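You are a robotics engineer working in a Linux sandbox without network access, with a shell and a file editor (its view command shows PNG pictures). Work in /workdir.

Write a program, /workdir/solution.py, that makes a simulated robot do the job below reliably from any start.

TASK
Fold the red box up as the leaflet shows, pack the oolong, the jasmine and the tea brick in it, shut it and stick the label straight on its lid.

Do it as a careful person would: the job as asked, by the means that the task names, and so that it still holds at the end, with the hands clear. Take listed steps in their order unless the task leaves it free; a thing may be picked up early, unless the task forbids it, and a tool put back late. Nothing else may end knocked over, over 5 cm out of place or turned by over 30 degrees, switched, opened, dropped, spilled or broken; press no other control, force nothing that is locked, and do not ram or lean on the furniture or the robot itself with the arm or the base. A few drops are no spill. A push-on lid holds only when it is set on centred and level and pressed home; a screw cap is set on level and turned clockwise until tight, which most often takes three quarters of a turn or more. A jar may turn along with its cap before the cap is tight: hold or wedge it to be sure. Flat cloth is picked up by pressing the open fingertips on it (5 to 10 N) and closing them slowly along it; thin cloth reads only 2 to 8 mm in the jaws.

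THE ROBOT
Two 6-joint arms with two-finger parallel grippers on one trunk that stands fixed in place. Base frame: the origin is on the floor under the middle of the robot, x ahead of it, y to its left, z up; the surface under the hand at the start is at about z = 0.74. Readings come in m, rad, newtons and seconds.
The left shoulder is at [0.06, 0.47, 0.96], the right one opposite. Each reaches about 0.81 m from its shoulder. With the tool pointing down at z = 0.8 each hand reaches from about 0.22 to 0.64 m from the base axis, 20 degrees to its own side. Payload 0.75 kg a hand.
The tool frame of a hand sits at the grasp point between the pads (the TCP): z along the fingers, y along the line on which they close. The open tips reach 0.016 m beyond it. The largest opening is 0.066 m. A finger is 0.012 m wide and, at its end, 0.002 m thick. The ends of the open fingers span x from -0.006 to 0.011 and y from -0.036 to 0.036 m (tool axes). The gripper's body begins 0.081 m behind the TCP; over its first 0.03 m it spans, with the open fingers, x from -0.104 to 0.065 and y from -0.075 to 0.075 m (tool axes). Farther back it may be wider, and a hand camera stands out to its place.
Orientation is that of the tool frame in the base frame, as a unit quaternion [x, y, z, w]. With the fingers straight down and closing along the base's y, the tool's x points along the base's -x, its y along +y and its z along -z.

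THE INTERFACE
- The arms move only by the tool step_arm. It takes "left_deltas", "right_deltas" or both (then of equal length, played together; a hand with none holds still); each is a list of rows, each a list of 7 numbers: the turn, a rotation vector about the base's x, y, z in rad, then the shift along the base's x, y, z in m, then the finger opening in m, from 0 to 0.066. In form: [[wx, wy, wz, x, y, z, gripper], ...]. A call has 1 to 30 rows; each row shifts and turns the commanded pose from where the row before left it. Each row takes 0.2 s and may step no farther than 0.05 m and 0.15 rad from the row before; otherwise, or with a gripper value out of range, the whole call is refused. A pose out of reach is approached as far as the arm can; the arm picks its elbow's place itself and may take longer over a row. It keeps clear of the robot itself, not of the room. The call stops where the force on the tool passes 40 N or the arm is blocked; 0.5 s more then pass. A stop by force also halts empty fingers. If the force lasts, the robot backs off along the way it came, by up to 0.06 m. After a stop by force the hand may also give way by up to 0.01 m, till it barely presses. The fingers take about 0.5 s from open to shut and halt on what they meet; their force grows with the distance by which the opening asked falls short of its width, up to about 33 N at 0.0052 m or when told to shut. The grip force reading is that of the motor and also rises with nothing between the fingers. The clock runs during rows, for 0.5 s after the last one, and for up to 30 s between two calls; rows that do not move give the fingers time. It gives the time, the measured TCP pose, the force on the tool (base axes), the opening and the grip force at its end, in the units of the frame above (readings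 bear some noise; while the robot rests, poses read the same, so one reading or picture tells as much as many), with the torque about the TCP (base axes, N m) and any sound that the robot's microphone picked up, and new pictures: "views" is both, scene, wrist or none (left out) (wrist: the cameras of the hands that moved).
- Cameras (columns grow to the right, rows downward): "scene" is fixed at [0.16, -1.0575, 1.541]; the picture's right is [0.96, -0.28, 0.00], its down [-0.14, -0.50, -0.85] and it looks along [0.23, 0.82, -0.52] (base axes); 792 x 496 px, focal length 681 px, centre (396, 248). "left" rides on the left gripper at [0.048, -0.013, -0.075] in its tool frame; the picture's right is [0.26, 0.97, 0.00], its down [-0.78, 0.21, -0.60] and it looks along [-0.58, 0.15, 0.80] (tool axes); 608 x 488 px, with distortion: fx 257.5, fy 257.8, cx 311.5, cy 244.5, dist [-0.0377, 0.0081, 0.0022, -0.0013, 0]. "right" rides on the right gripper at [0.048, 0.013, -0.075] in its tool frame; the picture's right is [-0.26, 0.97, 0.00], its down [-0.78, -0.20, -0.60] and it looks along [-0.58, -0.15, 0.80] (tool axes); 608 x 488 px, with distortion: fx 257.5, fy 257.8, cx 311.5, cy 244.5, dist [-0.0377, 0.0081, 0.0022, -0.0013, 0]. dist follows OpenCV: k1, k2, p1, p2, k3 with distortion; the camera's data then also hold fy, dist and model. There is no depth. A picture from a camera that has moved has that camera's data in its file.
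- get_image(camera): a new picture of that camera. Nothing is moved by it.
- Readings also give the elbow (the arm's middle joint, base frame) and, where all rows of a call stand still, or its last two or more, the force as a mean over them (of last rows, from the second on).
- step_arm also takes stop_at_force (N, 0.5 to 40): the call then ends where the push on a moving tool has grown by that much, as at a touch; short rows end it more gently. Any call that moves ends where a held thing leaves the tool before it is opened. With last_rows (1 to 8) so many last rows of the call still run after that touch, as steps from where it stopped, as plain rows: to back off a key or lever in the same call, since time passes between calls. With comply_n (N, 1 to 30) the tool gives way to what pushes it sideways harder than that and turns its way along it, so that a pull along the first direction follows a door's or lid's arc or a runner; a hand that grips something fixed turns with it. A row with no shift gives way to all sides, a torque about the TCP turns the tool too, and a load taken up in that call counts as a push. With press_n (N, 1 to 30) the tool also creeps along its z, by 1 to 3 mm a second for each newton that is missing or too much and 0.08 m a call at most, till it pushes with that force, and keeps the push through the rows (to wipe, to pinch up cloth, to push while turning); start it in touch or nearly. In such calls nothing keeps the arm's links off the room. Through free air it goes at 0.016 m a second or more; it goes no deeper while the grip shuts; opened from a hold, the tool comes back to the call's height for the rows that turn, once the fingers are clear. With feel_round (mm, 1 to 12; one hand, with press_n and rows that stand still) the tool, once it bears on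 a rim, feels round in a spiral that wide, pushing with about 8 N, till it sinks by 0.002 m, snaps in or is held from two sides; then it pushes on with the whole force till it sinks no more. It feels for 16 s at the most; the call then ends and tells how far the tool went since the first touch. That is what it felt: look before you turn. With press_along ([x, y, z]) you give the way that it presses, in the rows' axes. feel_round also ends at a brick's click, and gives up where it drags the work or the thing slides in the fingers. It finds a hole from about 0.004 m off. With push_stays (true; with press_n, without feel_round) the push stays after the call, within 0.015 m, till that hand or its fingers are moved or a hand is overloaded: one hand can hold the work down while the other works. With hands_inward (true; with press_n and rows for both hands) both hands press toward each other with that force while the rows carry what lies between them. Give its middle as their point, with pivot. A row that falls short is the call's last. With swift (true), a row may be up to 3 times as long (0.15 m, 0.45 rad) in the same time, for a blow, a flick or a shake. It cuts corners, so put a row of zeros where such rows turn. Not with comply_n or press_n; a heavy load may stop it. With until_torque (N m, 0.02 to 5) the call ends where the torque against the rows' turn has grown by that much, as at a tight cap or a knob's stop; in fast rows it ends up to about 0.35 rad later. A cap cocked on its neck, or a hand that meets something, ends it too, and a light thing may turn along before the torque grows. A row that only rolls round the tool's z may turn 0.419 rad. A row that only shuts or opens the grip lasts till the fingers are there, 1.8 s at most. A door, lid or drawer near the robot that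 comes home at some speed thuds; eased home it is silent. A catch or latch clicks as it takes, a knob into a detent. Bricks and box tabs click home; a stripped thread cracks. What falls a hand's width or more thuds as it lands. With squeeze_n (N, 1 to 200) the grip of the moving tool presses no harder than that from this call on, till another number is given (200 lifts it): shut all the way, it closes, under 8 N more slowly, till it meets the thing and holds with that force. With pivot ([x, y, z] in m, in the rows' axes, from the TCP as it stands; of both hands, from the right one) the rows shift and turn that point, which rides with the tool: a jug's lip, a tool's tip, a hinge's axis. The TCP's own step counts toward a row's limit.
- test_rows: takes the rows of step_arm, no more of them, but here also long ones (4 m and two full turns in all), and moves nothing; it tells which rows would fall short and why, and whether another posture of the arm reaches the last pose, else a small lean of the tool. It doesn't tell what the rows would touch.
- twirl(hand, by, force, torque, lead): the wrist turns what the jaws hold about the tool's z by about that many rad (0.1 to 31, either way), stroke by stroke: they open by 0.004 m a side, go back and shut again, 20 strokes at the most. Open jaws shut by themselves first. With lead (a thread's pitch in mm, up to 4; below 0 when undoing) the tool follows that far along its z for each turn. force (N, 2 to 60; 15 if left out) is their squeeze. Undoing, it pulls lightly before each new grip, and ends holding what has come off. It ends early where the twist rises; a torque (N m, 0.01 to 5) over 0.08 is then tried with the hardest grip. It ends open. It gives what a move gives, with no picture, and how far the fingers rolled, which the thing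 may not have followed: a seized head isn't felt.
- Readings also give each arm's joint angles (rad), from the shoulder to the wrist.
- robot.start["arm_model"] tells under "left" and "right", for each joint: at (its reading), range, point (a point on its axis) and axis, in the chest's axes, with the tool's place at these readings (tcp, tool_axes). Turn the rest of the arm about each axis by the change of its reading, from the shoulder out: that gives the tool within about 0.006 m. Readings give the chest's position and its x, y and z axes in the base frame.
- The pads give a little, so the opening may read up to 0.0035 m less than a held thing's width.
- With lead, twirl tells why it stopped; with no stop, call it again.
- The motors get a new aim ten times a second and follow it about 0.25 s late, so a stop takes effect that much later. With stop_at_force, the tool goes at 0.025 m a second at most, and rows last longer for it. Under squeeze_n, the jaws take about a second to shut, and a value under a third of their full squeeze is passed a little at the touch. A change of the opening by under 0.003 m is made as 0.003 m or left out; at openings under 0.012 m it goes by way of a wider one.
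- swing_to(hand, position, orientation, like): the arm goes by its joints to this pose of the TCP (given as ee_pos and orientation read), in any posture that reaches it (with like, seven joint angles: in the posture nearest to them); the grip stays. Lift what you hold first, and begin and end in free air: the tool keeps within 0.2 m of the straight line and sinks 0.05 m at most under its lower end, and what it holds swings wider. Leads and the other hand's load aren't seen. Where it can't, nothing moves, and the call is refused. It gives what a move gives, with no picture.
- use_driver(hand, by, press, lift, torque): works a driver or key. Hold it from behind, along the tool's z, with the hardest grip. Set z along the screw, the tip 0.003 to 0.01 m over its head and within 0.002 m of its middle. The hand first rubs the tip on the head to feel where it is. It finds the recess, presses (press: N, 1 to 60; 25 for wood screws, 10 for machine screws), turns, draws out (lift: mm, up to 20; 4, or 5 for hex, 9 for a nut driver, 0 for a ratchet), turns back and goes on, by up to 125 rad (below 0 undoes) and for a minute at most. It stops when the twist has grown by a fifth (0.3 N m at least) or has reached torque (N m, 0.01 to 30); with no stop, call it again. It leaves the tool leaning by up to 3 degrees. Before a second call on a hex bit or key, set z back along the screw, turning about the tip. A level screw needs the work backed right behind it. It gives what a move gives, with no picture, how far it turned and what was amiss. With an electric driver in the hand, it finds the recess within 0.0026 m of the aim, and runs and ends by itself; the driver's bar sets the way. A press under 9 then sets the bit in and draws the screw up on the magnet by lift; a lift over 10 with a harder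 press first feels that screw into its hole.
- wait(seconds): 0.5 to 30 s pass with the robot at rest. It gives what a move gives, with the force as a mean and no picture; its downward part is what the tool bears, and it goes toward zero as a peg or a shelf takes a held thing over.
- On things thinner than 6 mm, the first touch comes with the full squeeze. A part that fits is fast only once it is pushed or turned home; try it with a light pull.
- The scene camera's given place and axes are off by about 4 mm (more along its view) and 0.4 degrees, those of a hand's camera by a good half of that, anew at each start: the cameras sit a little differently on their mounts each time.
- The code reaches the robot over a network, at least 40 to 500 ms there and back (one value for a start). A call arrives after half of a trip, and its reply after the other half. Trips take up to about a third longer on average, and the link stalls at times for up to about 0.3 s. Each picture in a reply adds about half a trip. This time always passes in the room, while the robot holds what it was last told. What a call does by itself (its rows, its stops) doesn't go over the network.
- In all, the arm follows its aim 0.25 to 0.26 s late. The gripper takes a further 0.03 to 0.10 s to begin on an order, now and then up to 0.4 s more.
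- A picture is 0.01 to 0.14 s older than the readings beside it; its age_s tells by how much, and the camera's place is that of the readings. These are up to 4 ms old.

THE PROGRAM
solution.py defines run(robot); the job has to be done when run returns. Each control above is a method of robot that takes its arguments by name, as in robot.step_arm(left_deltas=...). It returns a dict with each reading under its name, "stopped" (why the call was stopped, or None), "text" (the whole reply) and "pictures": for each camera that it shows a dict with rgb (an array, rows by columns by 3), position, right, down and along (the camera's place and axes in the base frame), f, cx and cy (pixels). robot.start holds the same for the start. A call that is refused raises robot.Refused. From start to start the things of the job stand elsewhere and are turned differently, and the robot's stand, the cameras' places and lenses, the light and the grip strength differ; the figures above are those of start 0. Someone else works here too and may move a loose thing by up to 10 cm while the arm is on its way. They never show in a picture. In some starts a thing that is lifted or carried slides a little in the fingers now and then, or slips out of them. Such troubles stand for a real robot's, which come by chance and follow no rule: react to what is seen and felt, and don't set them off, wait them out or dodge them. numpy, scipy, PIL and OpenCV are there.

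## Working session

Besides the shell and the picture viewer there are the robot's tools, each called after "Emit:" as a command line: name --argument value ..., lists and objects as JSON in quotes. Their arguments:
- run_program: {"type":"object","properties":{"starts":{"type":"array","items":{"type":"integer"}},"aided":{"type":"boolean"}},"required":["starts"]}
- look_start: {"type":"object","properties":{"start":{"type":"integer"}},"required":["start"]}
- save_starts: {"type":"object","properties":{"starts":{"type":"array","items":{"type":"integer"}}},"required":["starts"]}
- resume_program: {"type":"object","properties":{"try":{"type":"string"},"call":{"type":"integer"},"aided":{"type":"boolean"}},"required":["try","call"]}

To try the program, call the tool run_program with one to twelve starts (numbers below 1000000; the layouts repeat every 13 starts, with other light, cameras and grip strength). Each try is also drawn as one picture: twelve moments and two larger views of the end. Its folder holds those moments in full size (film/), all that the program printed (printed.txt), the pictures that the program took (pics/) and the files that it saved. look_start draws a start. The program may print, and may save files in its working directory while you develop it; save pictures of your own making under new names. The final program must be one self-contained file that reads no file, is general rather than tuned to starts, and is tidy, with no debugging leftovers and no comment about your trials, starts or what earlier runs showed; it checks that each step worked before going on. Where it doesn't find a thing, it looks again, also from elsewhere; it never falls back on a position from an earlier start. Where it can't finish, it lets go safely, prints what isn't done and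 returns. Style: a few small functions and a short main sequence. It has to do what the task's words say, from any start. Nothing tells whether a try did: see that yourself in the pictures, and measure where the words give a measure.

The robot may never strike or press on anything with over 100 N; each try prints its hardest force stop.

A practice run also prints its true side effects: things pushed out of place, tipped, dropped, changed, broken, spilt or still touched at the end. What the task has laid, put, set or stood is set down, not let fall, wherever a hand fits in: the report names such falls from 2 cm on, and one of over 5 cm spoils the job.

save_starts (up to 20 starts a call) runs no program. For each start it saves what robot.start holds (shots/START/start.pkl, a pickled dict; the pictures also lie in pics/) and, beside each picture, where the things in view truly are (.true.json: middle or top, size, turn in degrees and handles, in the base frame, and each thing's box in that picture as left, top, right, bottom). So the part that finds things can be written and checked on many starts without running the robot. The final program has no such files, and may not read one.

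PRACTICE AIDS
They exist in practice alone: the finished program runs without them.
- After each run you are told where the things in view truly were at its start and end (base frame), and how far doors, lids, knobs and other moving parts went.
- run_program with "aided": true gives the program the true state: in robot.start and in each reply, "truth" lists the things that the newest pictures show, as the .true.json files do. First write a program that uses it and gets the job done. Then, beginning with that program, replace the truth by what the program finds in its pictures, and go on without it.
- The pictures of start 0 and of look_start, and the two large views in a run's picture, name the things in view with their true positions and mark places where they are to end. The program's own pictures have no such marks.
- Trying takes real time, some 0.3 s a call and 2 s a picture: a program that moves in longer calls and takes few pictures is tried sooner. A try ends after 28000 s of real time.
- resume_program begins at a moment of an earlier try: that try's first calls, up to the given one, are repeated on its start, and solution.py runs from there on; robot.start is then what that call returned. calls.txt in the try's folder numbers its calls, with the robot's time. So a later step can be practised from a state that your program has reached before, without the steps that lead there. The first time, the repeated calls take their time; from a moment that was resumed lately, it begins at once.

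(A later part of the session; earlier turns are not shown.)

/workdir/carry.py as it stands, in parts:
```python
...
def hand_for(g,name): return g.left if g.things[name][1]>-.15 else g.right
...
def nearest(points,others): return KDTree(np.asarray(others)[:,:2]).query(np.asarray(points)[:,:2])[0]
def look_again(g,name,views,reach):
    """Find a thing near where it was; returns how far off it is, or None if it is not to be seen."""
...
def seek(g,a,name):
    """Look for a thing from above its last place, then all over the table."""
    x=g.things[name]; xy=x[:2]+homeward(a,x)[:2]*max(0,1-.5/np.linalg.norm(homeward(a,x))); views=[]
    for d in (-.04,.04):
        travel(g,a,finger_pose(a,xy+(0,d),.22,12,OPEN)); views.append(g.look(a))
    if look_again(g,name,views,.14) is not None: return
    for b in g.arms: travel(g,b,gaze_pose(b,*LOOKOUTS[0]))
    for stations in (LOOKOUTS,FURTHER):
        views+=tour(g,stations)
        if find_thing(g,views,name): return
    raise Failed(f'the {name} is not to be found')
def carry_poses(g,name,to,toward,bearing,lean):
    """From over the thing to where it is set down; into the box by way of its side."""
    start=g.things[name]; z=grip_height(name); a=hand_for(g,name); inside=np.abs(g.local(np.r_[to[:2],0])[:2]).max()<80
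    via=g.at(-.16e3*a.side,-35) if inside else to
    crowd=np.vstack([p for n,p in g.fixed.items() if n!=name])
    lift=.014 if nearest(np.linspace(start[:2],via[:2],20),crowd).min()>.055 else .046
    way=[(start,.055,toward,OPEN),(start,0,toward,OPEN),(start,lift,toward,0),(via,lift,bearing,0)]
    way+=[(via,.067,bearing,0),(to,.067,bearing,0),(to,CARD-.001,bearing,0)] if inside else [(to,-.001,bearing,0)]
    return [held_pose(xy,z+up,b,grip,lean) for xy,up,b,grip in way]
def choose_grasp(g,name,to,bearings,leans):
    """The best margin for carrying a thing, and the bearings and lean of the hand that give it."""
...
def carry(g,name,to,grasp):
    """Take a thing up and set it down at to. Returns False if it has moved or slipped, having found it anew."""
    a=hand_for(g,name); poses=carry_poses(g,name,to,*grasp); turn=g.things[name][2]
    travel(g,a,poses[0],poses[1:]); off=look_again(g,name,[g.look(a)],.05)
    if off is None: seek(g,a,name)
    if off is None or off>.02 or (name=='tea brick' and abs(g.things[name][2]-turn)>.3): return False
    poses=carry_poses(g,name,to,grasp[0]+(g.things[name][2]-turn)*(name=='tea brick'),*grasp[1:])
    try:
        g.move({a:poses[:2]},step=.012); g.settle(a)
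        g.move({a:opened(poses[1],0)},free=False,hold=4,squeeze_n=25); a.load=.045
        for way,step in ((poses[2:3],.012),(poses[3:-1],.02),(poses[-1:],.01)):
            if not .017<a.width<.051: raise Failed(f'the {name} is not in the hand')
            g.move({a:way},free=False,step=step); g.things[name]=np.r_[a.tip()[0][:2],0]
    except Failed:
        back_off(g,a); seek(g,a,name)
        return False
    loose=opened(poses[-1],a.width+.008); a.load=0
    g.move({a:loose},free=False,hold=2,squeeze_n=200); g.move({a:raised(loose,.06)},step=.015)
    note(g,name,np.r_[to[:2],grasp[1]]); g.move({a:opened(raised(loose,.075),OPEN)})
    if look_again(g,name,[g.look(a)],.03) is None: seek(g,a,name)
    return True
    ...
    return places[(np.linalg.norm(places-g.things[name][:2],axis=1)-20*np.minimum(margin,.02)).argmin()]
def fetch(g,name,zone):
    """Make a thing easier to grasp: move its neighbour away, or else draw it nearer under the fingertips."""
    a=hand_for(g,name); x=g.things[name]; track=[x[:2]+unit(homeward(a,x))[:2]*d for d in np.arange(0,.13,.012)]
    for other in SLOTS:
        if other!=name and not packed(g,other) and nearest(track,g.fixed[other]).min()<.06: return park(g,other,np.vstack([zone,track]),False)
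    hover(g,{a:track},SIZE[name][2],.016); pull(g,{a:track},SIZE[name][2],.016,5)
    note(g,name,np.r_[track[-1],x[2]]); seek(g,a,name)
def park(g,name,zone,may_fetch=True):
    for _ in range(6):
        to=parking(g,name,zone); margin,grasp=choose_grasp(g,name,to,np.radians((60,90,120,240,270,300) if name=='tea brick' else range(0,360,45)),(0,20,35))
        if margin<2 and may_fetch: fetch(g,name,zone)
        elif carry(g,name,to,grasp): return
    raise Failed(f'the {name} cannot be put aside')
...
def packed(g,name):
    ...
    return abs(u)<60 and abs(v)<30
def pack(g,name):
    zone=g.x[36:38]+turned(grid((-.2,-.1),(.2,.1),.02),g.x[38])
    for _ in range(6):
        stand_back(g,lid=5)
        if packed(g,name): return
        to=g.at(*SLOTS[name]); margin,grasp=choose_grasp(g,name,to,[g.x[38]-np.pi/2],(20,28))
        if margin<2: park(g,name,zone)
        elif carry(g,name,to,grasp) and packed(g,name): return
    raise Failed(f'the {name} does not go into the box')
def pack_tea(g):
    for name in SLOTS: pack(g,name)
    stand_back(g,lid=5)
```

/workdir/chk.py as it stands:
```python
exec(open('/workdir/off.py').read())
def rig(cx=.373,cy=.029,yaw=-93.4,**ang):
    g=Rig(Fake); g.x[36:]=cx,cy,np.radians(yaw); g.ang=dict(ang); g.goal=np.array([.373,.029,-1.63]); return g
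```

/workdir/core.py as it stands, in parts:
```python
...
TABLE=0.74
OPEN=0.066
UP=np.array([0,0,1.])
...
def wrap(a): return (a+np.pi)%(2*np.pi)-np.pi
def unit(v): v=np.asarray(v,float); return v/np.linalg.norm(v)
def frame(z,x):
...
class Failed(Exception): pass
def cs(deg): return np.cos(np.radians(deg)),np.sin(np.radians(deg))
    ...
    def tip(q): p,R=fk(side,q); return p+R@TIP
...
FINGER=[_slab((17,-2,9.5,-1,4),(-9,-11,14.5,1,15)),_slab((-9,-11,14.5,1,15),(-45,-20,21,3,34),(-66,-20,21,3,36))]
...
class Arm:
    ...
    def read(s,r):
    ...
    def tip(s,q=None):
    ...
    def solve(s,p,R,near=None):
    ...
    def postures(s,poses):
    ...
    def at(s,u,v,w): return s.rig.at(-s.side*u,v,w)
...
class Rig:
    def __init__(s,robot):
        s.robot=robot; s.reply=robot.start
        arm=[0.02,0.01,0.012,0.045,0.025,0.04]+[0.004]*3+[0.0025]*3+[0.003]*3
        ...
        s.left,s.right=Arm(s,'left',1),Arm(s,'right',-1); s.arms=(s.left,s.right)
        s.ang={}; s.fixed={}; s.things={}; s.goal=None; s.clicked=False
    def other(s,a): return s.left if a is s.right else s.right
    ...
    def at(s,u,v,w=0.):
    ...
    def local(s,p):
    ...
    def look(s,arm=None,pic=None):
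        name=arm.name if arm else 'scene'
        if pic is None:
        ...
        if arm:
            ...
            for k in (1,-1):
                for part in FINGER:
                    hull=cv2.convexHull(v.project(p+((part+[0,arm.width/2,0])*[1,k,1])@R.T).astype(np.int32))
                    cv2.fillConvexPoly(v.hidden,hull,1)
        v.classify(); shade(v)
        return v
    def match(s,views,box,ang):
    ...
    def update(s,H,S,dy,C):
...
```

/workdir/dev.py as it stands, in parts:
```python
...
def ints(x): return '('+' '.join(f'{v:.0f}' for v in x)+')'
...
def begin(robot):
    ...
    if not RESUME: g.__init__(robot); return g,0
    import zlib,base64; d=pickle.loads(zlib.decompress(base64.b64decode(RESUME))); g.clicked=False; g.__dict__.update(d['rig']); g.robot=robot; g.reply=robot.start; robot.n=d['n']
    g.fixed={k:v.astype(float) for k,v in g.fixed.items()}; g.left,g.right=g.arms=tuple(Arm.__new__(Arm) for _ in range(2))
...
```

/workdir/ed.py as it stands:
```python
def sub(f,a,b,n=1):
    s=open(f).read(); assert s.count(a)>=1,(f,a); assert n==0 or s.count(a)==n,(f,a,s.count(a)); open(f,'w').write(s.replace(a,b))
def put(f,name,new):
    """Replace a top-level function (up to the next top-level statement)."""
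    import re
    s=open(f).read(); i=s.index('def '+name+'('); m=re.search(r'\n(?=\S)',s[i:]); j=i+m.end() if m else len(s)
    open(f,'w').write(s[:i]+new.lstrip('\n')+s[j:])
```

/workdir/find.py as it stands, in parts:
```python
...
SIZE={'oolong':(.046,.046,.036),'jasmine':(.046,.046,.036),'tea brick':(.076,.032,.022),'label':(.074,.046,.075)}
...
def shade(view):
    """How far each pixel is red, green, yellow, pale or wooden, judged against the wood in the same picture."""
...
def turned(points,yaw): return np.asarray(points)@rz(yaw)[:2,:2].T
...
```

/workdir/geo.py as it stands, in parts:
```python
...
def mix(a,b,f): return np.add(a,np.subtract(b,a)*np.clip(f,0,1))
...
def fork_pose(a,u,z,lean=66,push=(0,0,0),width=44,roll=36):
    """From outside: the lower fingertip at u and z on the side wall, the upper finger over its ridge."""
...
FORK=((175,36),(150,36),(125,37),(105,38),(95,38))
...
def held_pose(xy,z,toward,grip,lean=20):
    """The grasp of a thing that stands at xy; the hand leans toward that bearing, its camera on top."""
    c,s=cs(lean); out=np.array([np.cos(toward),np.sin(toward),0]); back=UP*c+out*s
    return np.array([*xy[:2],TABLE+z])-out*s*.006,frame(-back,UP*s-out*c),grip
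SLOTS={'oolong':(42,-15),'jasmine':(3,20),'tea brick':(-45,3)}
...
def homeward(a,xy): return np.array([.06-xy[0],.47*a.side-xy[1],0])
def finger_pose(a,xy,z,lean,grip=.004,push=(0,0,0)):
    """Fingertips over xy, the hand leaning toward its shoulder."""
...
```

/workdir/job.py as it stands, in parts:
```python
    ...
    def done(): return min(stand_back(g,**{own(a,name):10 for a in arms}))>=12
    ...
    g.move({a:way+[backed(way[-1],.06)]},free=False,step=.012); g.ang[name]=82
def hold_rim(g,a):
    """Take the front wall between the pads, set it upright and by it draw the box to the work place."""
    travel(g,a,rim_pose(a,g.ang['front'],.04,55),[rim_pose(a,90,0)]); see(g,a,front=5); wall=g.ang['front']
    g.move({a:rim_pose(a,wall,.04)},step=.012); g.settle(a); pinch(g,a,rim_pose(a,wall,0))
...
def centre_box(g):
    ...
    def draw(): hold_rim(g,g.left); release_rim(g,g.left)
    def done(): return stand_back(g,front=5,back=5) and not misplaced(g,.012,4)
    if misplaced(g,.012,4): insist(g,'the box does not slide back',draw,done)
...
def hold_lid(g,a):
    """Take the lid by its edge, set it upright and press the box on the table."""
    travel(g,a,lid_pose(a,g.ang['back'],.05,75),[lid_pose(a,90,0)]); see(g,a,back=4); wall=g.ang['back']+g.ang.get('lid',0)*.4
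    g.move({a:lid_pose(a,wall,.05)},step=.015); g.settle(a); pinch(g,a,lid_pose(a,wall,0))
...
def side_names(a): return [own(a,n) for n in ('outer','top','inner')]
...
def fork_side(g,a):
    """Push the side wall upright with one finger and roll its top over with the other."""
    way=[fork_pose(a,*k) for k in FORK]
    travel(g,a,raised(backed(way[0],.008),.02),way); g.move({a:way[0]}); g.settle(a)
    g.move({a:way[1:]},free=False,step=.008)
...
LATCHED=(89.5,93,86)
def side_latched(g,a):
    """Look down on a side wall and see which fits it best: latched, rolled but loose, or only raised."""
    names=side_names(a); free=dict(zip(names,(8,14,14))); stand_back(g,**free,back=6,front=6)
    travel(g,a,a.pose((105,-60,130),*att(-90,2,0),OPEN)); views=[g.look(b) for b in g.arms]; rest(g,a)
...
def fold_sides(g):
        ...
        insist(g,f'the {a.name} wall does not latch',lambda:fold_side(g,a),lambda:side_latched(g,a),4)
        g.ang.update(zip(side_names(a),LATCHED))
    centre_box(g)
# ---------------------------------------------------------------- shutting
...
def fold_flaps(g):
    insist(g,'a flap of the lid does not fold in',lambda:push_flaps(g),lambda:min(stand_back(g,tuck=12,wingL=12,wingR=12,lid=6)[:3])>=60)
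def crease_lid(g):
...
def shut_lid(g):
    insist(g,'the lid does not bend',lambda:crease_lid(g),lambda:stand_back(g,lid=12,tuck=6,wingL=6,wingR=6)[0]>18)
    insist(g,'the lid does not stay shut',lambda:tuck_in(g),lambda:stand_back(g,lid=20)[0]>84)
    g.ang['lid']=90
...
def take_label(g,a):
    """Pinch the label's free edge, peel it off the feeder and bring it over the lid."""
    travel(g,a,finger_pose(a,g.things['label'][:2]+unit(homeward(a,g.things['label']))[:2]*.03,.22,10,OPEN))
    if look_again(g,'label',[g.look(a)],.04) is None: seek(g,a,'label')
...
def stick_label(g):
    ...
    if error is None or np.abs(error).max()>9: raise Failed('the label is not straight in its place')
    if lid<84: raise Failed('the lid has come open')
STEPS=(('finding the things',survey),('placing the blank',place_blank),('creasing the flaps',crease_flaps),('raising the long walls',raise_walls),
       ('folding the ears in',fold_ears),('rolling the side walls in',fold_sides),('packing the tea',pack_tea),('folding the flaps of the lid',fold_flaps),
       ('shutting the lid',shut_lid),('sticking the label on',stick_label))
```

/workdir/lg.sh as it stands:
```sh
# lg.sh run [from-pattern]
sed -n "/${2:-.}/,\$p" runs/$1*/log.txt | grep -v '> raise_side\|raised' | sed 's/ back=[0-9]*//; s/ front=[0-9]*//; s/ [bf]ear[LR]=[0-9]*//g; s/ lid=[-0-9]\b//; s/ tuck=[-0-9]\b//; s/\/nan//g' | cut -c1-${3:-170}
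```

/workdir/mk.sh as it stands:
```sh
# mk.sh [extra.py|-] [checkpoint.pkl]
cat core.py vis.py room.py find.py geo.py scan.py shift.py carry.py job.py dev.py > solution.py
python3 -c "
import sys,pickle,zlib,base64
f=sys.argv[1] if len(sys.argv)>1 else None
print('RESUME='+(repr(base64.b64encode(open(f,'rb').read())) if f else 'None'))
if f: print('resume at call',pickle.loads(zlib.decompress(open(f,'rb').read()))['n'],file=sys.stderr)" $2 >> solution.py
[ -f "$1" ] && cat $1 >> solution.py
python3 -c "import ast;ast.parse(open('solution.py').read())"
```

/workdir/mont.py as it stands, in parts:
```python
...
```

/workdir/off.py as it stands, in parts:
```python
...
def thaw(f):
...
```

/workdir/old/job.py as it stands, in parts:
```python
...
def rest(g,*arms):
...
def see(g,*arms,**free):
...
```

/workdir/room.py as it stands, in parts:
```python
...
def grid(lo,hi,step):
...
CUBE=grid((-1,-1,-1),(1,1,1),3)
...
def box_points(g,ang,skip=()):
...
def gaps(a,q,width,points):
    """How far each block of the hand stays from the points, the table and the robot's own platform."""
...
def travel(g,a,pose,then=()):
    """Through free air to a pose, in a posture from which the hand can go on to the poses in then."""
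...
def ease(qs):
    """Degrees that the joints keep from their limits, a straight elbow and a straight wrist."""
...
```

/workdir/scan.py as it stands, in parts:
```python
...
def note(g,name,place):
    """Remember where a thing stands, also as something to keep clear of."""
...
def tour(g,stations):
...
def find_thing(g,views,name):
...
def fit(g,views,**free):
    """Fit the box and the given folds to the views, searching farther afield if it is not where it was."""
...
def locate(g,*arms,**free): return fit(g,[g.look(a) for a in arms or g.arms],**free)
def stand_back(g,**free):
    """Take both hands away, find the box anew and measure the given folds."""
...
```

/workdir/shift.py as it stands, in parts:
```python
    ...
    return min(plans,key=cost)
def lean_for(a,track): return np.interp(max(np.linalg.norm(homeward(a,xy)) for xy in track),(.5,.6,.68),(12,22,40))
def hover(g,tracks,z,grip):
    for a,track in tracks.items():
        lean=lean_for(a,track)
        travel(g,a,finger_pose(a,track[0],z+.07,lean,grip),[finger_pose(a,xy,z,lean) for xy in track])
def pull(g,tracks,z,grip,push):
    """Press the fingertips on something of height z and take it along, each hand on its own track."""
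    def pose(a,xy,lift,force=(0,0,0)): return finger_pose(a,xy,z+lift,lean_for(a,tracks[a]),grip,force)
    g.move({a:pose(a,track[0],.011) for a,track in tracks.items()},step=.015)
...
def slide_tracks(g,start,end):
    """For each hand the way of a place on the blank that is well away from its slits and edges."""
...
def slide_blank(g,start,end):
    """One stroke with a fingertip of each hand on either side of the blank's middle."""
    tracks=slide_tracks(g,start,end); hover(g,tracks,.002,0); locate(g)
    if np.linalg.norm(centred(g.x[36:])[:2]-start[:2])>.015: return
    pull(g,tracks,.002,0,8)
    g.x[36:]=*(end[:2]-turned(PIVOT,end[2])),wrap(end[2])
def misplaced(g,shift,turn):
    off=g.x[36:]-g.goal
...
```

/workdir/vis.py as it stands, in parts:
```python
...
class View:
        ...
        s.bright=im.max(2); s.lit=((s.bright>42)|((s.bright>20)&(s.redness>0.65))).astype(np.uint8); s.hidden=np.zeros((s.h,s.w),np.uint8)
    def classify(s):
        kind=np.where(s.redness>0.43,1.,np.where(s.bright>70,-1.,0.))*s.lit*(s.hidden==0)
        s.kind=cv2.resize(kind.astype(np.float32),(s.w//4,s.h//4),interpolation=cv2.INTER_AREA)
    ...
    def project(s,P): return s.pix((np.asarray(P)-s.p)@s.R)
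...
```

```bash
cd /workdir && python3 - <<'E'
exec(open('ed.py').read())
sub('core.py',"s.goal=None; s.clicked=False","s.goal=None; s.clicked=s.locked=s.filled=False")
sub('dev.py',"g.clicked=False; g.__dict__.update(d['rig']);","g.clicked=False; g.locked=d['step']>5; g.filled=d['step']>6; g.__dict__.update(d['rig']);")
sub('core.py',"""                for part in FINGER:
                    hull=cv2.convexHull(v.project(p+((part+[0,arm.width/2,0])*[1,k,1])@R.T).astype(np.int32))
                    cv2.fillConvexPoly(v.hidden,hull,1)
        v.classify(); shade(v)
""","""                for part in FINGER: v.hidden|=v.hull(p+((part+[0,arm.width/2,0])*[1,k,1])@R.T)
        v.classify(v.hull([s.at(*corner) for corner in CUBE*(78,44,22)+(0,0,28)])*s.filled); shade(v)
""")
sub('vis.py',"""    def classify(s):
        kind=np.where(s.redness>0.43,1.,np.where(s.bright>70,-1.,0.))""","""    def hull(s,points):
        mask=np.zeros((s.h,s.w),np.uint8)
        return cv2.fillConvexPoly(mask,cv2.convexHull(np.clip(s.project(points),-1e4,1e4).astype(np.int32)),1)
    def classify(s,contents):
        \"\"\"Mark what is red with 1 and what is plainly not the box or in it with -1, at a quarter of the size.\"\"\"
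        kind=np.where(s.redness>0.43,1.,np.where((s.bright>70)&(contents==0),-1.,0.))""")
sub('job.py',"def hold_rim(g,a):","def loose(g,*walls): return {} if g.locked else dict.fromkeys(walls,5)\ndef hold_rim(g,a):")
sub('job.py',"see(g,a,front=5); wall=g.ang['front']","see(g,a,**loose(g,'front')); wall=g.ang['front']")
sub('job.py',"def done(): return stand_back(g,front=5,back=5) and not misplaced(g,.012,4)","def done(): stand_back(g,**loose(g,'front','back')); return not misplaced(g,.012,4)")
sub('job.py',"see(g,a,back=4); wall=g.ang['back']+g.ang.get('lid',0)*.4","see(g,a,**loose(g,'back')); wall=g.ang['back']+g.ang.get('lid',0)*.4")
sub('job.py',"stand_back(g,**free,back=6,front=6)","stand_back(g,**free,**loose(g,'front','back'))")
sub('job.py',"g.ang.update(zip(side_names(a),LATCHED))\n    centre_box","g.ang.update(zip(side_names(a),LATCHED),front=90,back=90); g.locked=True\n    centre_box")
sub('job.py',"""    way=[fork_pose(a,*k) for k in FORK]
    travel""","""    see(g,a,**dict(zip(side_names(a),(4,4,6)))); way=[fork_pose(a,*k) for k in FORK]
    travel""")
sub('job.py',"stand_back(g,lid=20)[0]>84","stand_back(g,lid=20)[0]>76")
sub('job.py',"if lid<84: raise","if lid<80: raise")
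sub('job.py',"wingR=12,lid=6)[:3])>=60)","wingR=12,lid=6)[:3])>=60,4)")
put('carry.py','pack','''
def pack(g,name):
    zone=g.x[36:38]+turned(grid((-.2,-.1),(.2,.1),.02),g.x[38])
    for _ in range(8):
        if packed(g,name): return
        a=hand_for(g,name); bearing=g.x[38]-np.pi/2; rest(g,g.other(a))
        travel(g,a,held_pose(g.at(*SLOTS[name]),.1,bearing,OPEN)); fit(g,[g.look(a)])
        to=g.at(*SLOTS[name]); margin,grasp=choose_grasp(g,name,to,[g.x[38]-np.pi/2],(20,28))
        if margin<2: park(g,name,zone)
        else: carry(g,name,to,grasp)
    raise Failed(f'the {name} does not go into the box')
''')
put('carry.py','pack_tea','''
def pack_tea(g):
    g.filled=True
    for name in SLOTS: pack(g,name)
    stand_back(g,lid=5)
''')
put('carry.py','fetch','''
def fetch(g,name,zone):
    """Make a thing easier to grasp: move its neighbour away, or else draw it nearer under the fingertips."""
    a=hand_for(g,name); x=g.things[name]; track=[x[:2]+unit(homeward(a,x))[:2]*d for d in np.arange(-.004,.13,.012)]
    for other in SLOTS:
        if other!=name and not packed(g,other) and nearest(track,g.fixed[other]).min()<.06: return park(g,other,np.vstack([zone,track]),False)
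    hover(g,{a:track},SIZE[name][2],.016); off=look_again(g,name,[g.look(a)],.04)
    if off is not None and off<.012:
        pull(g,{a:track},SIZE[name][2],.016,5); note(g,name,np.r_[track[-1],x[2]])
    seek(g,a,name)
''')
sub('carry.py',"(0,20,35))","(0,20,35,45))")
sub('shift.py',"(.5,.6,.68),(12,22,40))","(.5,.6,.68,.76),(12,22,40,56))")
sub('geo.py',"""    c,s=cs(lean)
    return np.array([*xy[:2],TABLE+z]),frame(-UP*c-unit(homeward(a,xy))*s,(-1,0,0)),""","""    c,s=cs(lean); home=unit(homeward(a,xy))
    return np.array([*xy[:2],TABLE+z]),frame(-UP*c-home*s,mix((-1,0,0),home,(lean-25)/20)),""")
E
sh mk.sh && python3 - <<'E'
exec(open('/workdir/chk.py').read())
g=rig(); a=g.left
for xy in ((.704,.207),(.725,.125),(.74,.1),(.66,.1),(.75,.3)):
    track=[np.array(xy)+unit(homeward(a,xy))[:2]*d for d in np.arange(0,.13,.012)]; lean=lean_for(a,track)
    poses=[finger_pose(a,track[0],.092,lean,.016)]+[finger_pose(a,p,.022,lean,.016) for p in track]
    op=a.postures(poses)
    print(xy,round(np.linalg.norm(homeward(a,xy)),3),round(lean),[(ints(np.degrees(q[0])),round(ease(q))) for q in op],op and ints(gaps(a,a.solve(*poses[1][:2]),.016,np.zeros((0,3)))[:4]*1000))
E
```

```text
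(0.704, 0.207) 0.696 43 [('(22 51 60 0 25 3)', -10)] (60 60 60 43)
(0.725, 0.125) 0.749 54 [] []
(0.74, 0.1) 0.774 56 [] []
(0.66, 0.1) 0.705 45 [('(32 53 58 0 24 0)', -9)] (60 60 60 39)
(0.75, 0.3) 0.711 46 [('(14 54 57 -0 23 0)', -10)] (60 60 60 37)
```

```bash
cd /workdir && python3 - <<'E'
exec(open('/workdir/chk.py').read())
g=rig(); a=g.left
for z in (.005,.025,.09):
  for d in (.55,.6,.65,.68,.7,.72,.735,.745):
    xy=np.array([.06,.47])+d*np.array([.888,-.46]); out=[]
    for lean in range(10,62,2):
        q=a.solve(*finger_pose(a,xy,z,lean)[:2],np.array([.4,.8,1,0,.5,0]))
        if q is not None: q=np.degrees(q); out.append((min((68-q[1])*2,q[4]-8,q[2]-30),lean,ints(q)))
    print(z,d,max(out) if out else None,out and (out[0][1],out[-1][1]))
E
```

```text
0.005 0.55 (np.float64(39.74292949114795), 10, '(27 48 75 0 48 28)') (10, 60)
0.005 0.6 (np.float64(31.573393122287115), 18, '(27 52 67 0 43 28)') (10, 60)
0.005 0.65 (np.float64(23.152586305850082), 30, '(27 56 63 0 31 23)') (16, 60)
0.005 0.68 (np.float64(16.431951533929876), 36, '(27 60 58 0 27 15)') (26, 60)
0.005 0.7 (np.float64(11.975935827049398), 42, '(27 62 56 0 20 5)') (34, 60)
0.005 0.72 (np.float64(6.014869054628445), 48, '(27 65 53 0 14 -0)') (42, 60)
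0.005 0.735 (np.float64(0.3805116060776754), 52, '(27 68 49 0 11 -0)') (52, 60)
0.005 0.745 None []
0.025 0.55 (np.float64(42.020827006077695), 10, '(27 45 75 0 50 28)') (10, 60)
0.025 0.6 (np.float64(35.82982212730791), 18, '(27 50 67 0 45 28)') (10, 60)
0.025 0.65 (np.float64(26.38848941147957), 28, '(27 55 60 0 37 26)') (16, 60)
0.025 0.68 (np.float64(20.497663286185407), 36, '(27 57 58 0 28 15)') (24, 60)
0.025 0.7 (np.float64(15.104092024000153), 40, '(27 60 54 0 26 9)') (32, 60)
0.025 0.72 (np.float64(9.875131342529059), 46, '(27 63 52 0 19 -0)') (38, 60)
0.025 0.735 (np.float64(4.555622290994421), 50, '(27 66 48 -0 16 0)') (46, 60)
0.025 0.745 (np.float64(1.2026346782550092), 54, '(27 67 47 -0 11 -0)') (52, 60)
0.09 0.55 (np.float64(45.00301821187034), 12, '(27 38 75 0 55 28)') (10, 60)
0.09 0.6 (np.float64(37.846123564212185), 22, '(27 42 70 0 46 29)') (10, 60)
0.09 0.65 (np.float64(31.789283848472614), 30, '(27 48 62 0 41 23)') (16, 60)
0.09 0.68 (np.float64(27.231340919193265), 36, '(27 51 57 0 36 15)') (24, 60)
0.09 0.7 (np.float64(23.52328291748905), 40, '(27 54 54 0 32 9)') (30, 60)
0.09 0.72 (np.float64(19.04017448699627), 44, '(27 57 49 0 30 2)') (36, 60)
0.09 0.735 (np.float64(16.655616443847805), 48, '(27 60 47 0 26 -0)') (40, 60)
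0.09 0.745 (np.float64(12.725977196387092), 50, '(27 62 44 0 25 -0)') (44, 60)
```

```bash
cd /workdir && python3 - <<'E'
exec(open('ed.py').read())
put('shift.py','lean_for','')
put('shift.py','hover','''
def hover(g,tracks,z,grip):
    for a,track in tracks.items(): travel(g,a,finger_pose(a,track[0],z+.07,grip),[finger_pose(a,xy,z+.003,grip) for xy in track])
''')
sub('shift.py',"finger_pose(a,xy,z+lift,lean_for(a,tracks[a]),grip,force)","finger_pose(a,xy,z+lift,grip,force)")
put('geo.py','finger_pose','''
def finger_pose(a,xy,z,grip=OPEN,push=(0,0,0)):
    """Fingertips over xy; the farther off it is, the more the hand leans toward its shoulder."""
    home=homeward(a,xy); lean=np.interp(np.linalg.norm(home),(.5,.6,.68,.72,.745),(12,22,36,46,54)); c,s=cs(lean)
    return np.array([*xy[:2],TABLE+z]),frame(-UP*c-unit(home)*s,mix((-1,0,0),unit(home),(lean-25)/20)),grip,np.array(push,float)
''')
sub('carry.py',"finger_pose(a,xy+(0,d),.22,12,OPEN)","finger_pose(a,xy+(0,d),.22)")
sub('job.py',"[:2]*.03,.22,10,OPEN))","[:2]*.03,.22))")
put('carry.py','fetch','''
def fetch(g,name,zone):
    """Make a thing easier to grasp: move its neighbour away, or else draw it nearer under the fingertips."""
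    a=hand_for(g,name); x=g.things[name]; home=unit(homeward(a,x))[:2]; along=turned((.02,0),x[2])*(name=='tea brick')
    track=[x[:2]+along*np.sign(along@home)+home*d for d in np.arange(0,.13,.012)]
    for other in SLOTS:
        if other!=name and not packed(g,other) and nearest(track,g.fixed[other]).min()<.06: return park(g,other,np.vstack([zone,track]),False)
    hover(g,{a:track},SIZE[name][2],.012); off=look_again(g,name,[g.look(a)],.04)
    if off is not None and off<.012:
        pull(g,{a:track},SIZE[name][2],.012,5); note(g,name,np.r_[x[:2]+track[-1]-track[0],x[2]])
    seek(g,a,name)
''')
E
grep -n 'finger_pose' *.py | grep -v solution | cut -c1-150; cat > e.py <<'E'
LAST=7
E
sh mk.sh e.py runs/085_start32/ck_5.pkl
```

```text
carry.py:17:        travel(g,a,finger_pose(a,xy+(0,d),.22)); views.append(g.look(a))
geo.py:93:def finger_pose(a,xy,z,grip=OPEN,push=(0,0,0)):
job.py:243:    travel(g,a,finger_pose(a,g.things['label'][:2]+unit(homeward(a,g.things['label']))[:2]*.03,.22))
shift.py:35:    for a,track in tracks.items(): travel(g,a,finger_pose(a,track[0],z+.07,grip),[finger_pose(a,xy,z+.003,grip) for xy in track])
shift.py:38:    def pose(a,xy,lift,force=(0,0,0)): return finger_pose(a,xy,z+lift,grip,force)resume at call 380
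```

Emit:
resume_program --try "runs/085_start32" --call 380 --aided true

```text
start 32: the program ran to its end; ended at 1234 s after 258 calls; force stops 0; side effects: none; picture: runs/089_start32/film.png
truly, at the start (base frame, m): red box middle [0.486, 0.125, 0.741], turned 113.0 degrees; oolong middle [0.626, 0.215, 0.758], turned -151.0 degrees; red box inside top [0.483, 0.124, 0.743], turned 113.0 degrees; jasmine middle [0.415, 0.274, 0.761], turned -95.0 degrees; tea brick middle [0.704, 0.207, 0.751], turned -73.0 degrees; label middle [0.545, -0.382, 0.815], turned -57.0 degrees; red box right back ear middle [0.373, 0.2, 0.741], turned to 0.0 degrees (shut 90.0, open 0.0); red box left lid wing middle [0.384, -0.026, 0.741], turned to 0.0 degrees (shut 90.0, open 0.0); red box right lid wing middle [0.306, 0.159, 0.741], turned to 0.0 degrees (shut 90.0, open 0.0); red box right wall top middle [0.429, 0.262, 0.741], turned to 0.0 degrees (shut 90.0, open 0.0); red box right outer wall middle [0.44, 0.235, 0.741], turned to -0.0 degrees (shut 90.0, open 0.0); red box tuck flap middle [0.279, 0.039, 0.741], turned to -0.0 degrees (shut 90.0, open 0.0); red box right inner wall middle [0.418, 0.288, 0.741], turned to 0.0 degrees (shut 90.0, open 0.0); red box lid middle [0.346, 0.067, 0.741], turned to -0.0 degrees (shut 90.0, open 0.0); red box back wall middle [0.415, 0.096, 0.741], turned to -0.0 degrees (shut 90.0, open 0.0); red box right front ear middle [0.513, 0.258, 0.741], turned to -0.0 degrees (shut 90.0, open 0.0)
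truly, at the end (base frame, m): red box middle [0.387, 0.042, 0.741], turned -93.0 degrees; oolong middle [0.372, -0.003, 0.761], turned 114.0 degrees; red box inside top [0.391, 0.041, 0.743], turned -93.0 degrees; jasmine middle [0.412, 0.035, 0.761], turned 157.0 degrees; tea brick middle [0.704, 0.207, 0.751], turned -73.0 degrees; label middle [0.545, -0.382, 0.815], turned -57.0 degrees; red box right lid wing middle [0.433, -0.061, 0.843], turned to 0.3 degrees (shut 90.0, open 0.0); red box right wall top middle [0.382, -0.048, 0.793], turned to 82.9 degrees (shut 90.0, open 0.0); red box right outer wall middle [0.382, -0.052, 0.767], turned to 89.5 degrees (shut 90.0, open 0.0); red box right inner wall middle [0.383, -0.045, 0.769], turned to 96.2 degrees (shut 90.0, open 0.0); red box tuck flap middle [0.439, 0.039, 0.914], turned to 0.4 degrees (shut 90.0, open 0.0); red box lid middle [0.439, 0.039, 0.842], turned to -0.2 degrees (shut 90.0, open 0.0); red box left lid wing middle [0.444, 0.139, 0.843], turned to 0.3 degrees (shut 90.0, open 0.0); red box front wall middle [0.336, 0.045, 0.767], turned to 90.1 degrees (shut 90.0, open 0.0); red box back wall middle [0.439, 0.039, 0.767], turned to 89.9 degrees (shut 90.0, open 0.0); red box left wall top middle [0.392, 0.132, 0.792], turned to 92.2 degrees (shut 90.0, open 0.0)
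truly, parts that move: red box right back ear turns from 90 (shut) to 0 (open) degrees: 0 at the start, -1.2 to 153.1 on the way, 89.4 at the end; red box left lid wing turns from 90 (shut) to 0 (open) degrees: 0 at the start, 0 to 0.6 on the way, 0.3 at the end; red box right lid wing turns from 90 (shut) to 0 (open) degrees: 0 at the start, 0 to 0.5 on the way, 0.3 at the end; red box right wall top turns from 90 (shut) to 0 (open) degrees: 0 at the start, -0.8 to 85.2 on the way, 82.9 at the end; red box right outer wall turns from 90 (shut) to 0 (open) degrees: -0 at the start, -0.3 to 90.5 on the way, 89.5 at the end; red box tuck flap turns from 90 (shut) to 0 (open) degrees: -0 at the start, -0 to 0.8 on the way, 0.4 at the end; red box right inner wall turns from 90 (shut) to 0 (open) degrees: 0 at the start, 0 to 134.9 on the way, 96.2 at the end; red box lid turns from 90 (shut) to 0 (open) degrees: -0 at the start, -0.2 to 1.6 on the way, -0.2 at the end
635 GAVE UP Failed('the tea brick cannot be put aside') ['pack_tea:943', 'pack:938', 'park:921']
```

```bash
cd /workdir && sh lg.sh 089 | sed 's/ box([^)]*)//' | grep -v 'poke\|down' | cut -c1-150
```

```text
380 STEP 5 rolling the side walls in
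380  > centre_box
397  > fork_side right
407  * fork innerR=99 topR=13 err(-1 -7 1) l(-71 51 86)e(-6 -2 -2)w1.9 r(87 -2 44)e(-0 5 4)w45.1
409  > latch_side right
417  * bent innerR=134 topR=25 err(-2 -8 2) l(60 -17 13)e(-3 1 -2)w5.4 r(86 -9 49)e(-3 -1 2)w44.3
436 SOUND heard: click
442  * back innerR=95 topR=84 err(0 -12 5) l(54 -18 11)e(-2 -0 -6)w5.7 r(84 -10 44)e(-5 -2 8)w44.3
451   fit 0.92 outerR=87/89 topR=70/84 innerR=75 err(0 -4 0) !fearL=82/92
455   fit 0.89 outerR=87/89 topR=93/84 innerR=86/95 err(-0 -4 1)
455  > centre_box
464  * rim  l(-55 -54 37)e(0 -2 -1)w2.4
470   fit 0.91 err(-0 -6 0) !fearL=82/92 !innerR=86/96 !topR=93/84
490  > fork_side left
500  * fork innerL=97 topL=17 topR=83 err(-0 -2 -0) l(-90 -2 43)e(-3 5 3)w45.6 r(70 50 86)e(4 -1 -2)w1.9
502  > latch_side left
506   see 0.96 r err(-3 0 -2)
510  * bent innerL=137 innerR=96 topL=19 err(-5 0 -2) l(-88 -6 48)e(2 -1 1)w44.0 r(-61 -14 17)e(3 4 2)w6.7
527 SOUND heard: click
533  * back innerL=87 innerR=96 err(2 1 -2) l(-87 -5 42)e(3 0 6)w43.7 r(-54 -19 13)e(2 -1 -4)w7.0
542   fit 0.89 outerL=87/89 topL=70/92 innerL=75 err(-1 -4 1) !innerR=86/96 !topR=93/83
546   fit 0.88 outerL=85/89 topL=100/92 innerL=92/87 err(-2 -3 -0)
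546  > centre_box
548   see 0.91 l err(4 -1 -1)
555  * rim  l(-55 -52 38)e(-0 -0 0)w2.4
561   fit 0.90 err(-0 -3 -1) !innerR=86/96 !topR=93/83
561 STEP 6 packing the tea
564   fit 0.98 err(1 -2 -1) !innerR=86/96 !topR=93/83
564  grasp oolong (372 2) 19 (240 -185 20)
566   look oolong 2 (549 451 0) (2 -1 758 179 0)
578   look oolong 5 (369 -2 -180) (-3 -2 761 114 0)
581   fit 0.97 err(0 -3 1) !innerR=86/96 !topR=93/83
581  grasp jasmine (407 35) 15 (640 -182 28)
583   look jasmine 1 (441 472 360) (2 0 758 -100 0)
595   look jasmine 4 (410 32 -180) (-2 -3 761 157 0)
598   fit 0.97 err(1 -3 1)
598  grasp tea brick (393 84) -61 (104 -182 28)
598  grasp tea brick (540 330) -60 (284 270 45)
598  > fetch tea brick
601   look tea brick None (705 205 104) (1 -2 751 -73 0)
601  > seek left tea brick
605   look tea brick 2 (705 203 106) (1 -4 751 -73 0)
605  grasp tea brick (540 330) -60 (286 300 45)
605  > fetch tea brick
607   look tea brick None (705 203 106) (1 -4 751 -73 0)
607  > seek left tea brick
611   look tea brick 1 (704 203 106) (0 -4 751 -73 0)
611  grasp tea brick (540 330) -60 (286 300 45)
611  > fetch tea brick
613   look tea brick None (704 203 106) (0 -4 751 -73 0)
613  > seek left tea brick
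617   look tea brick 0 (704 203 106) (0 -4 751 -73 0)
617  grasp tea brick (540 330) -60 (286 300 45)
617  > fetch tea brick
619   look tea brick None (704 203 106) (0 -4 751 -73 0)
619  > seek left tea brick
623   look tea brick 1 (705 203 106) (1 -4 751 -73 0)
623  grasp tea brick (540 330) -60 (286 300 45)
623  > fetch tea brick
625   look tea brick None (705 203 106) (1 -4 751 -73 0)
625  > seek left tea brick
629   look tea brick 1 (704 204 106) (0 -3 751 -73 0)
629  grasp tea brick (540 330) -60 (286 300 45)
629  > fetch tea brick
631   look tea brick None (704 204 106) (0 -3 751 -73 0)
631  > seek left tea brick
635   look tea brick 1 (704 203 106) (0 -4 751 -73 0)
635 GAVE UP Failed('the tea brick cannot be put aside') ['pack_tea:943', 'pack:938', 'park:921']
638 END innerR=960 outerR=90 topL=92 topR=83 wingL=0 wingR=0 err(1 -3 1)
638 END oolon(46 -13 21 -153 0) jasmi(6 25 21 -110 0) tea b(-181 308 11 20 0) label(415 180 75 36 0)
```

```bash
cd /workdir && ls runs/089_start32/pics | grep png | tail -22 | tr '\n' ' '; f=$(ls runs/089_start32/pics/*left.png | tail -4 | head -3); python3 mont.py v/a.png 3 0.6 $f
```

```text
656_left.png 659_left.png 661_left.png 663_left.png 665_left.png 667_left.png 669_left.png 672_left.png 674_left.png 676_left.png 678_left.png 680_left.png 682_left.png 684_left.png 686_left.png 688_left.png 690_left.png 692_left.png 694_left.png 695_left.png 696_right.png 697_scene.png 
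```

View /workdir/v/a.png

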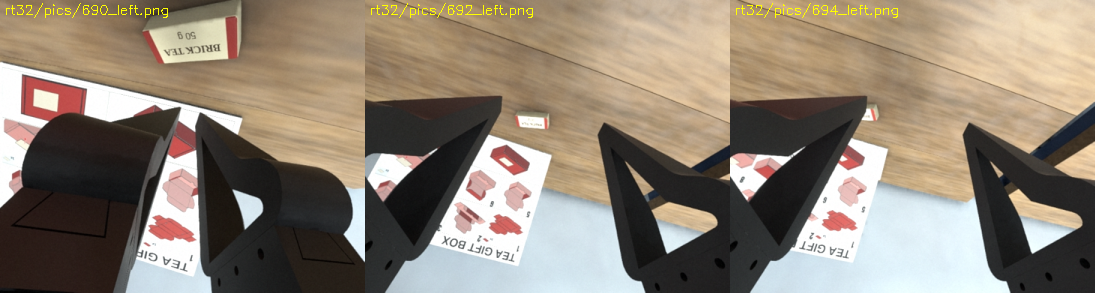

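```bash
cd /workdir && python3 - <<'E'
exec(open('ed.py').read())
sub('carry.py',"def carry_poses(",'''def come_over(g,a,name,poses,slack):
    """Bring the hand to the first pose, over a thing; says whether that is still where it was."""
    was=g.things[name]
    def stayed(): return np.linalg.norm((g.things[name]-was)*(1,1,.06*(name=='tea brick')))<slack
    travel(g,a,poses[0],poses[1:])
    if look_again(g,name,[g.look(a)],.05) is None:
        seek(g,a,name)
        if stayed(): travel(g,a,poses[0],poses[1:])
    return stayed()
def carry_poses(''')
sub('carry.py',"""    travel(g,a,poses[0],poses[1:]); off=look_again(g,name,[g.look(a)],.05)
    if off is None: seek(g,a,name)
    if off is None or off>.02 or (name=='tea brick' and abs(g.things[name][2]-turn)>.3): return False
""","""    if not come_over(g,a,name,poses,.02): return False
""")
sub('carry.py',"""    hover(g,{a:track},SIZE[name][2],.012); off=look_again(g,name,[g.look(a)],.04)
    if off is not None and off<.012:
        pull(g,{a:track},SIZE[name][2],.012,5); note(g,name,np.r_[x[:2]+track[-1]-track[0],x[2]])
    seek(g,a,name)
""","""    if come_over(g,a,name,pull_poses(a,track,SIZE[name][2],.012),.012):
        pull(g,{a:track},SIZE[name][2],.012,5); note(g,name,np.r_[x[:2]+track[-1]-track[0],x[2]]); seek(g,a,name)
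""")
put('shift.py','hover','''
def pull_poses(a,track,z,grip): return [finger_pose(a,track[0],z+.07,grip),*(finger_pose(a,xy,z+.003,grip) for xy in track)]
''')
sub('shift.py',"""    tracks=slide_tracks(g,start,end); hover(g,tracks,.002,0); locate(g)
""","""    tracks=slide_tracks(g,start,end)
    for a,track in tracks.items():
        over,*way=pull_poses(a,track,.002,0); travel(g,a,over,way)
    locate(g)
""")
sub('carry.py',"""        views+=tour(g,stations)
        if find_thing(g,views,name): return
""","""        views+=tour(g,stations)
        if find_thing(g,views,name): g.things[name][2]=x[2]+wrap(2*(g.things[name][2]-x[2]))/2; return
""")
E
sh mk.sh e.py runs/089_start32/ck_6.pkl
```

```text
resume at call 561
```

Emit:
resume_program --try "runs/089_start32" --call 561 --aided true

```text
start 32: the program ran to its end; ended at 1371 s after 144 calls; force stops 0; side effects: gift oolong on the floor; gift jasmine on the floor; picture: runs/090_start32/film.png
truly, at the start (base frame, m): red box middle [0.486, 0.125, 0.741], turned 113.0 degrees; oolong middle [0.626, 0.215, 0.758], turned -151.0 degrees; red box inside top [0.483, 0.124, 0.743], turned 113.0 degrees; jasmine middle [0.415, 0.274, 0.761], turned -95.0 degrees; tea brick middle [0.704, 0.207, 0.751], turned -73.0 degrees; label middle [0.545, -0.382, 0.815], turned -57.0 degrees; red box right back ear middle [0.373, 0.2, 0.741], turned to 0.0 degrees (shut 90.0, open 0.0); red box left lid wing middle [0.384, -0.026, 0.741], turned to 0.0 degrees (shut 90.0, open 0.0); red box right lid wing middle [0.306, 0.159, 0.741], turned to 0.0 degrees (shut 90.0, open 0.0); red box right wall top middle [0.429, 0.262, 0.741], turned to 0.0 degrees (shut 90.0, open 0.0); red box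 right outer wall middle [0.44, 0.235, 0.741], turned to -0.0 degrees (shut 90.0, open 0.0); red box tuck flap middle [0.279, 0.039, 0.741], turned to -0.0 degrees (shut 90.0, open 0.0); red box right inner wall middle [0.418, 0.288, 0.741], turned to 0.0 degrees (shut 90.0, open 0.0); red box lid middle [0.346, 0.067, 0.741], turned to -0.0 degrees (shut 90.0, open 0.0); red box back wall middle [0.415, 0.096, 0.741], turned to -0.0 degrees (shut 90.0, open 0.0); red box right front ear middle [0.513, 0.258, 0.741], turned to -0.0 degrees (shut 90.0, open 0.0)
truly, at the end (base frame, m): red box inside top [0.148, 0.104, 0.095], turned -87.0 degrees; jasmine middle [0.412, 0.257, 0.018], turned 113.0 degrees; tea brick middle [0.399, 0.081, 0.751], turned 177.0 degrees; label middle [0.545, -0.382, 0.815], turned -57.0 degrees; label feeder middle [0.596, -0.349, 0.777], turned -57.0 degrees
truly, parts that move: red box right back ear turns from 90 (shut) to 0 (open) degrees: 0 at the start, 0 to 91.1 on the way, 89.4 at the end; red box left lid wing turns from 90 (shut) to 0 (open) degrees: 0 at the start, 0 to 0.4 on the way, 0.3 at the end; red box right lid wing turns from 90 (shut) to 0 (open) degrees: 0 at the start, 0 to 0.3 on the way, 0.3 at the end; red box right wall top turns from 90 (shut) to 0 (open) degrees: 0 at the start, -0.8 to 85.2 on the way, 82.9 at the end; red box right outer wall turns from 90 (shut) to 0 (open) degrees: -0 at the start, -0 to 90.5 on the way, 89.5 at the end; red box tuck flap turns from 90 (shut) to 0 (open) degrees: -0 at the start, -0 to 0.5 on the way, 0.4 at the end; red box right inner wall turns from 90 (shut) to 0 (open) degrees: 0 at the start, 0 to 134.9 on the way, 96.2 at the end; red box lid turns from 90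 (shut) to 0 (open) degrees: -0 at the start, -0.6 to 1.6 on the way, -0.6 at the end
702 DONE
```

```bash
cd /workdir && sh lg.sh 090 | sed 's/ box([^)]*)//' | grep -v 'poke\|down' | cut -c1-150 | tail -32
```

```text
610  > seek left tea brick
614   look tea brick None (594 251 104) (-131 122 751 -73 0)
626  grasp tea brick (530 310) -60 (286 300 45)
626  > fetch tea brick
629   look tea brick None (726 125 106) (1 -4 751 -73 0)
629  > seek left tea brick
633   look tea brick 1 (725 125 106) (0 -4 751 -73 0)
638  > seek left tea brick
642   look tea brick 85 (697 146 118) (0 -4 751 -61 0)
642  grasp tea brick (530 310) -60 (298 300 45)
642  > fetch tea brick
644   look tea brick None (697 146 118) (0 -4 751 -61 0)
644  > seek left tea brick
648   look tea brick 0 (697 146 118) (0 -4 751 -61 0)
653  > seek left tea brick
657   look tea brick 6 (589 207 136) (0 -3 751 -44 0)
657  grasp tea brick (530 310) 21 (136 120 20)
659   look tea brick None (589 207 136) (0 -3 751 -44 0)
659  > seek left tea brick
663   look tea brick 0 (589 207 136) (0 -3 751 -44 0)
676   look tea brick None (530 310 120) (-1 -3 751 -60 0)
676  > seek left tea brick
680   look tea brick 2 (532 311 122) (1 -2 751 -60 0)
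683   fit 0.97 err(1 -1 -1) !topR=93/83
683  grasp tea brick (392 84) 15 (302 -183 20)
686   look tea brick 1 (531 312 122) (0 -1 751 -60 0)
693 SOUND heard: thud, thud, thud
698   look tea brick 7 (397 79 -183) (-2 -2 751 177 0)
702   fit -0.34 err(49 -7 -2) tilt90
702 DONE
705 END err(49 -7 -2) tilt90
705 END oolon(-163 815 -717 -169 89) jasmi(-139 274 -722 -160 180) tea b(36 251 11 -96 0) label(506 373 75 30 0)
```

```bash
cd /workdir && sh lg.sh 090 | head -22 | cut -c1-130; sed -n '686,697p' runs/090_start32/calls.txt | cut -c1-150; ls runs/090_start32/film; python3 mont.py v/a.png 2 0.7 $(ls runs/090_start32/film/*.png | tail -4)
```

```text
561 STEP 6 packing the tea
564   fit 0.98 box(389 44 -94) err(1 -2 -1) !topR=93/83 !innerR=86/96
564  grasp oolong (372 2) 19 (240 -185 20)
566   look oolong 2 (549 451 0) (2 -1 758 179 0)
578   look oolong 7 (366 -1 -180) (-4 -2 761 116 0)
581   fit 0.97 box(386 41 -92) err(-3 -1 -1) !topR=93/83 !innerR=86/96
581  grasp jasmine (403 36) 15 (640 -183 28)
583   look jasmine 2 (441 473 360) (2 1 758 -100 0)
595   look jasmine 4 (403 32 -180) (-3 -3 761 158 0)
598   fit 0.97 box(386 41 -92) err(-3 -1 -1) !topR=93/83
598  grasp tea brick (388 84) -61 (104 -183 28)
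598  grasp tea brick (530 310) -60 (284 270 45)
598  > fetch tea brick
601   look tea brick None (705 205 104) (1 -2 751 -73 0)
601  > seek left tea brick
605   look tea brick 2 (704 203 106) (0 -4 751 -73 0)
610  > seek left tea brick
614   look tea brick None (594 251 104) (-131 122 751 -73 0)
626  grasp tea brick (530 310) -60 (286 300 45)
626  > fetch tea brick
629   look tea brick None (726 125 106) (1 -4 751 -73 0)
629  > seek left tea brick
686 1337.8 s get_image
687 1340.2 s step_arm
688 1341.3 s step_arm
689 1342.3 s step_arm
690 1343.6 s step_arm
691 1345.7 s step_arm
692 1346.9 s step_arm
693 1353.8 s step_arm
694 1356.0 s step_arm
695 1357.7 s step_arm
696 1359.5 s step_arm
697 1361.1 s step_arm
00_768s.png
01_813s.png
02_855s.png
03_952s.png
04_1003s.png
05_1058s.png
06_1120s.png
07_1180s.png
08_1214s.png
09_1354s.png
10_1371s.png
11_1371s.png
```

View /workdir/v/a.png

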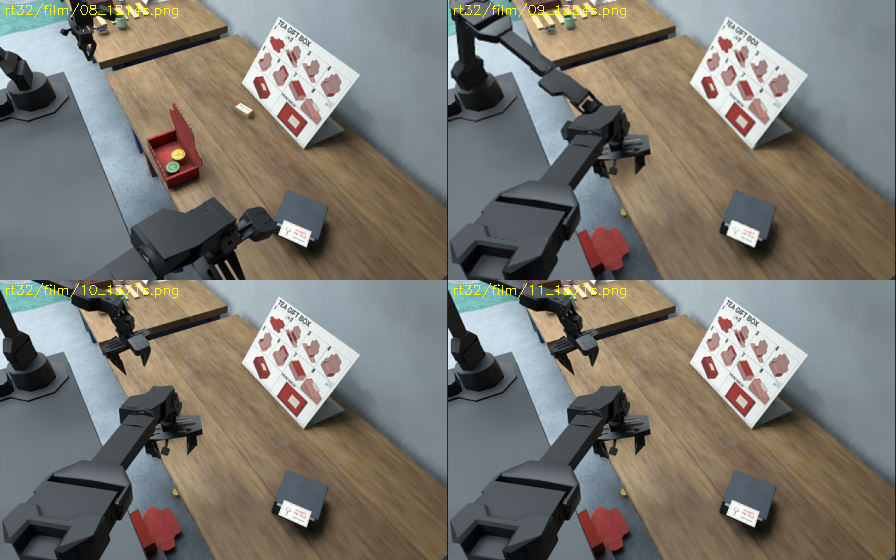

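```bash
cd /workdir && cat > t.py <<'E'
exec(open('/workdir/off.py').read())
g=thaw('runs/090_start32/ck_6.pkl'); a=g.left; g.x[36:38]=.387,.040
note(g,'oolong',np.array([.366,0,0])); note(g,'jasmine',np.array([.403,.032,0])); note(g,'tea brick',np.array([.531,.312,np.radians(122)]))
poses=carry_poses(g,'tea brick',np.array([.392,.084]),*np.radians([302,-183]),20); pts=box_points(g,g.ang)
for qs in a.postures(poses):
    print('posture',ease(qs))
    for q in qs[::2]: print(ints(np.degrees(q)),ints(g.local(a.tip(q)[0])),ints(gaps(a,q,.03,pts)[:6]*1000))
E
python3 t.py
```

```text
posture 14.527334048478853
(24 52 57 -14 88 -32) (-284 121 63) (60 60 60 60 60 60)
(24 56 58 -14 83 -31) (-284 121 22) (60 60 60 60 60 60)
(28 51 67 -17 77 -39) (-271 105 22) (56 60 60 60 60 60)
(31 47 76 -20 70 -46) (-258 88 22) (58 54 38 60 60 60)
(34 43 84 -22 64 -54) (-245 72 22) (55 43 0 60 60 60)
(37 39 91 -25 57 -60) (-232 56 22) (38 27 3 60 48 60)
(40 36 98 -28 51 -67) (-219 40 22) (10 24 27 60 21 60)
(43 33 104 -31 45 -74) (-206 24 22) (0 42 26 60 25 60)
(45 30 110 -34 39 -81) (-193 7 22) (15 52 44 60 32 60)
(47 28 114 -36 33 -89) (-180 -9 22) (48 60 60 60 37 60)
(49 26 119 -38 27 -98) (-167 -25 22) (55 60 52 60 35 60)
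(50 17 120 -30 32 -112) (-160 -33 75) (60 60 60 60 60 60)
(57 40 92 -28 38 -108) (-44 4 10) (39 60 40 20 18 16)
posture 5.60178682332716
(24 52 57 166 -88 148) (-282 127 61) (60 60 60 60 60 60)
(24 56 58 166 -85 149) (-284 121 22) (60 60 60 60 60 60)
(28 51 67 163 -78 141) (-271 105 22) (56 60 60 60 60 60)
(31 47 76 160 -72 134) (-258 88 22) (58 54 38 60 60 60)
(34 43 84 158 -65 126) (-245 72 22) (55 43 0 60 60 60)
(37 39 91 155 -59 120) (-232 56 22) (38 27 3 60 48 60)
(40 36 98 152 -53 113) (-219 40 22) (10 24 27 60 21 60)
(43 33 104 149 -47 106) (-206 24 22) (0 42 26 60 25 60)
(45 30 110 146 -41 99) (-193 7 22) (15 52 44 60 32 60)
(47 28 114 144 -35 91) (-180 -9 22) (48 60 60 60 37 60)
(49 26 119 142 -29 82) (-167 -25 22) (55 60 52 60 35 60)
(50 17 120 150 -34 68) (-160 -33 75) (60 60 60 60 60 60)
(57 40 92 152 -40 72) (-44 4 10) (39 60 40 20 18 16)
```

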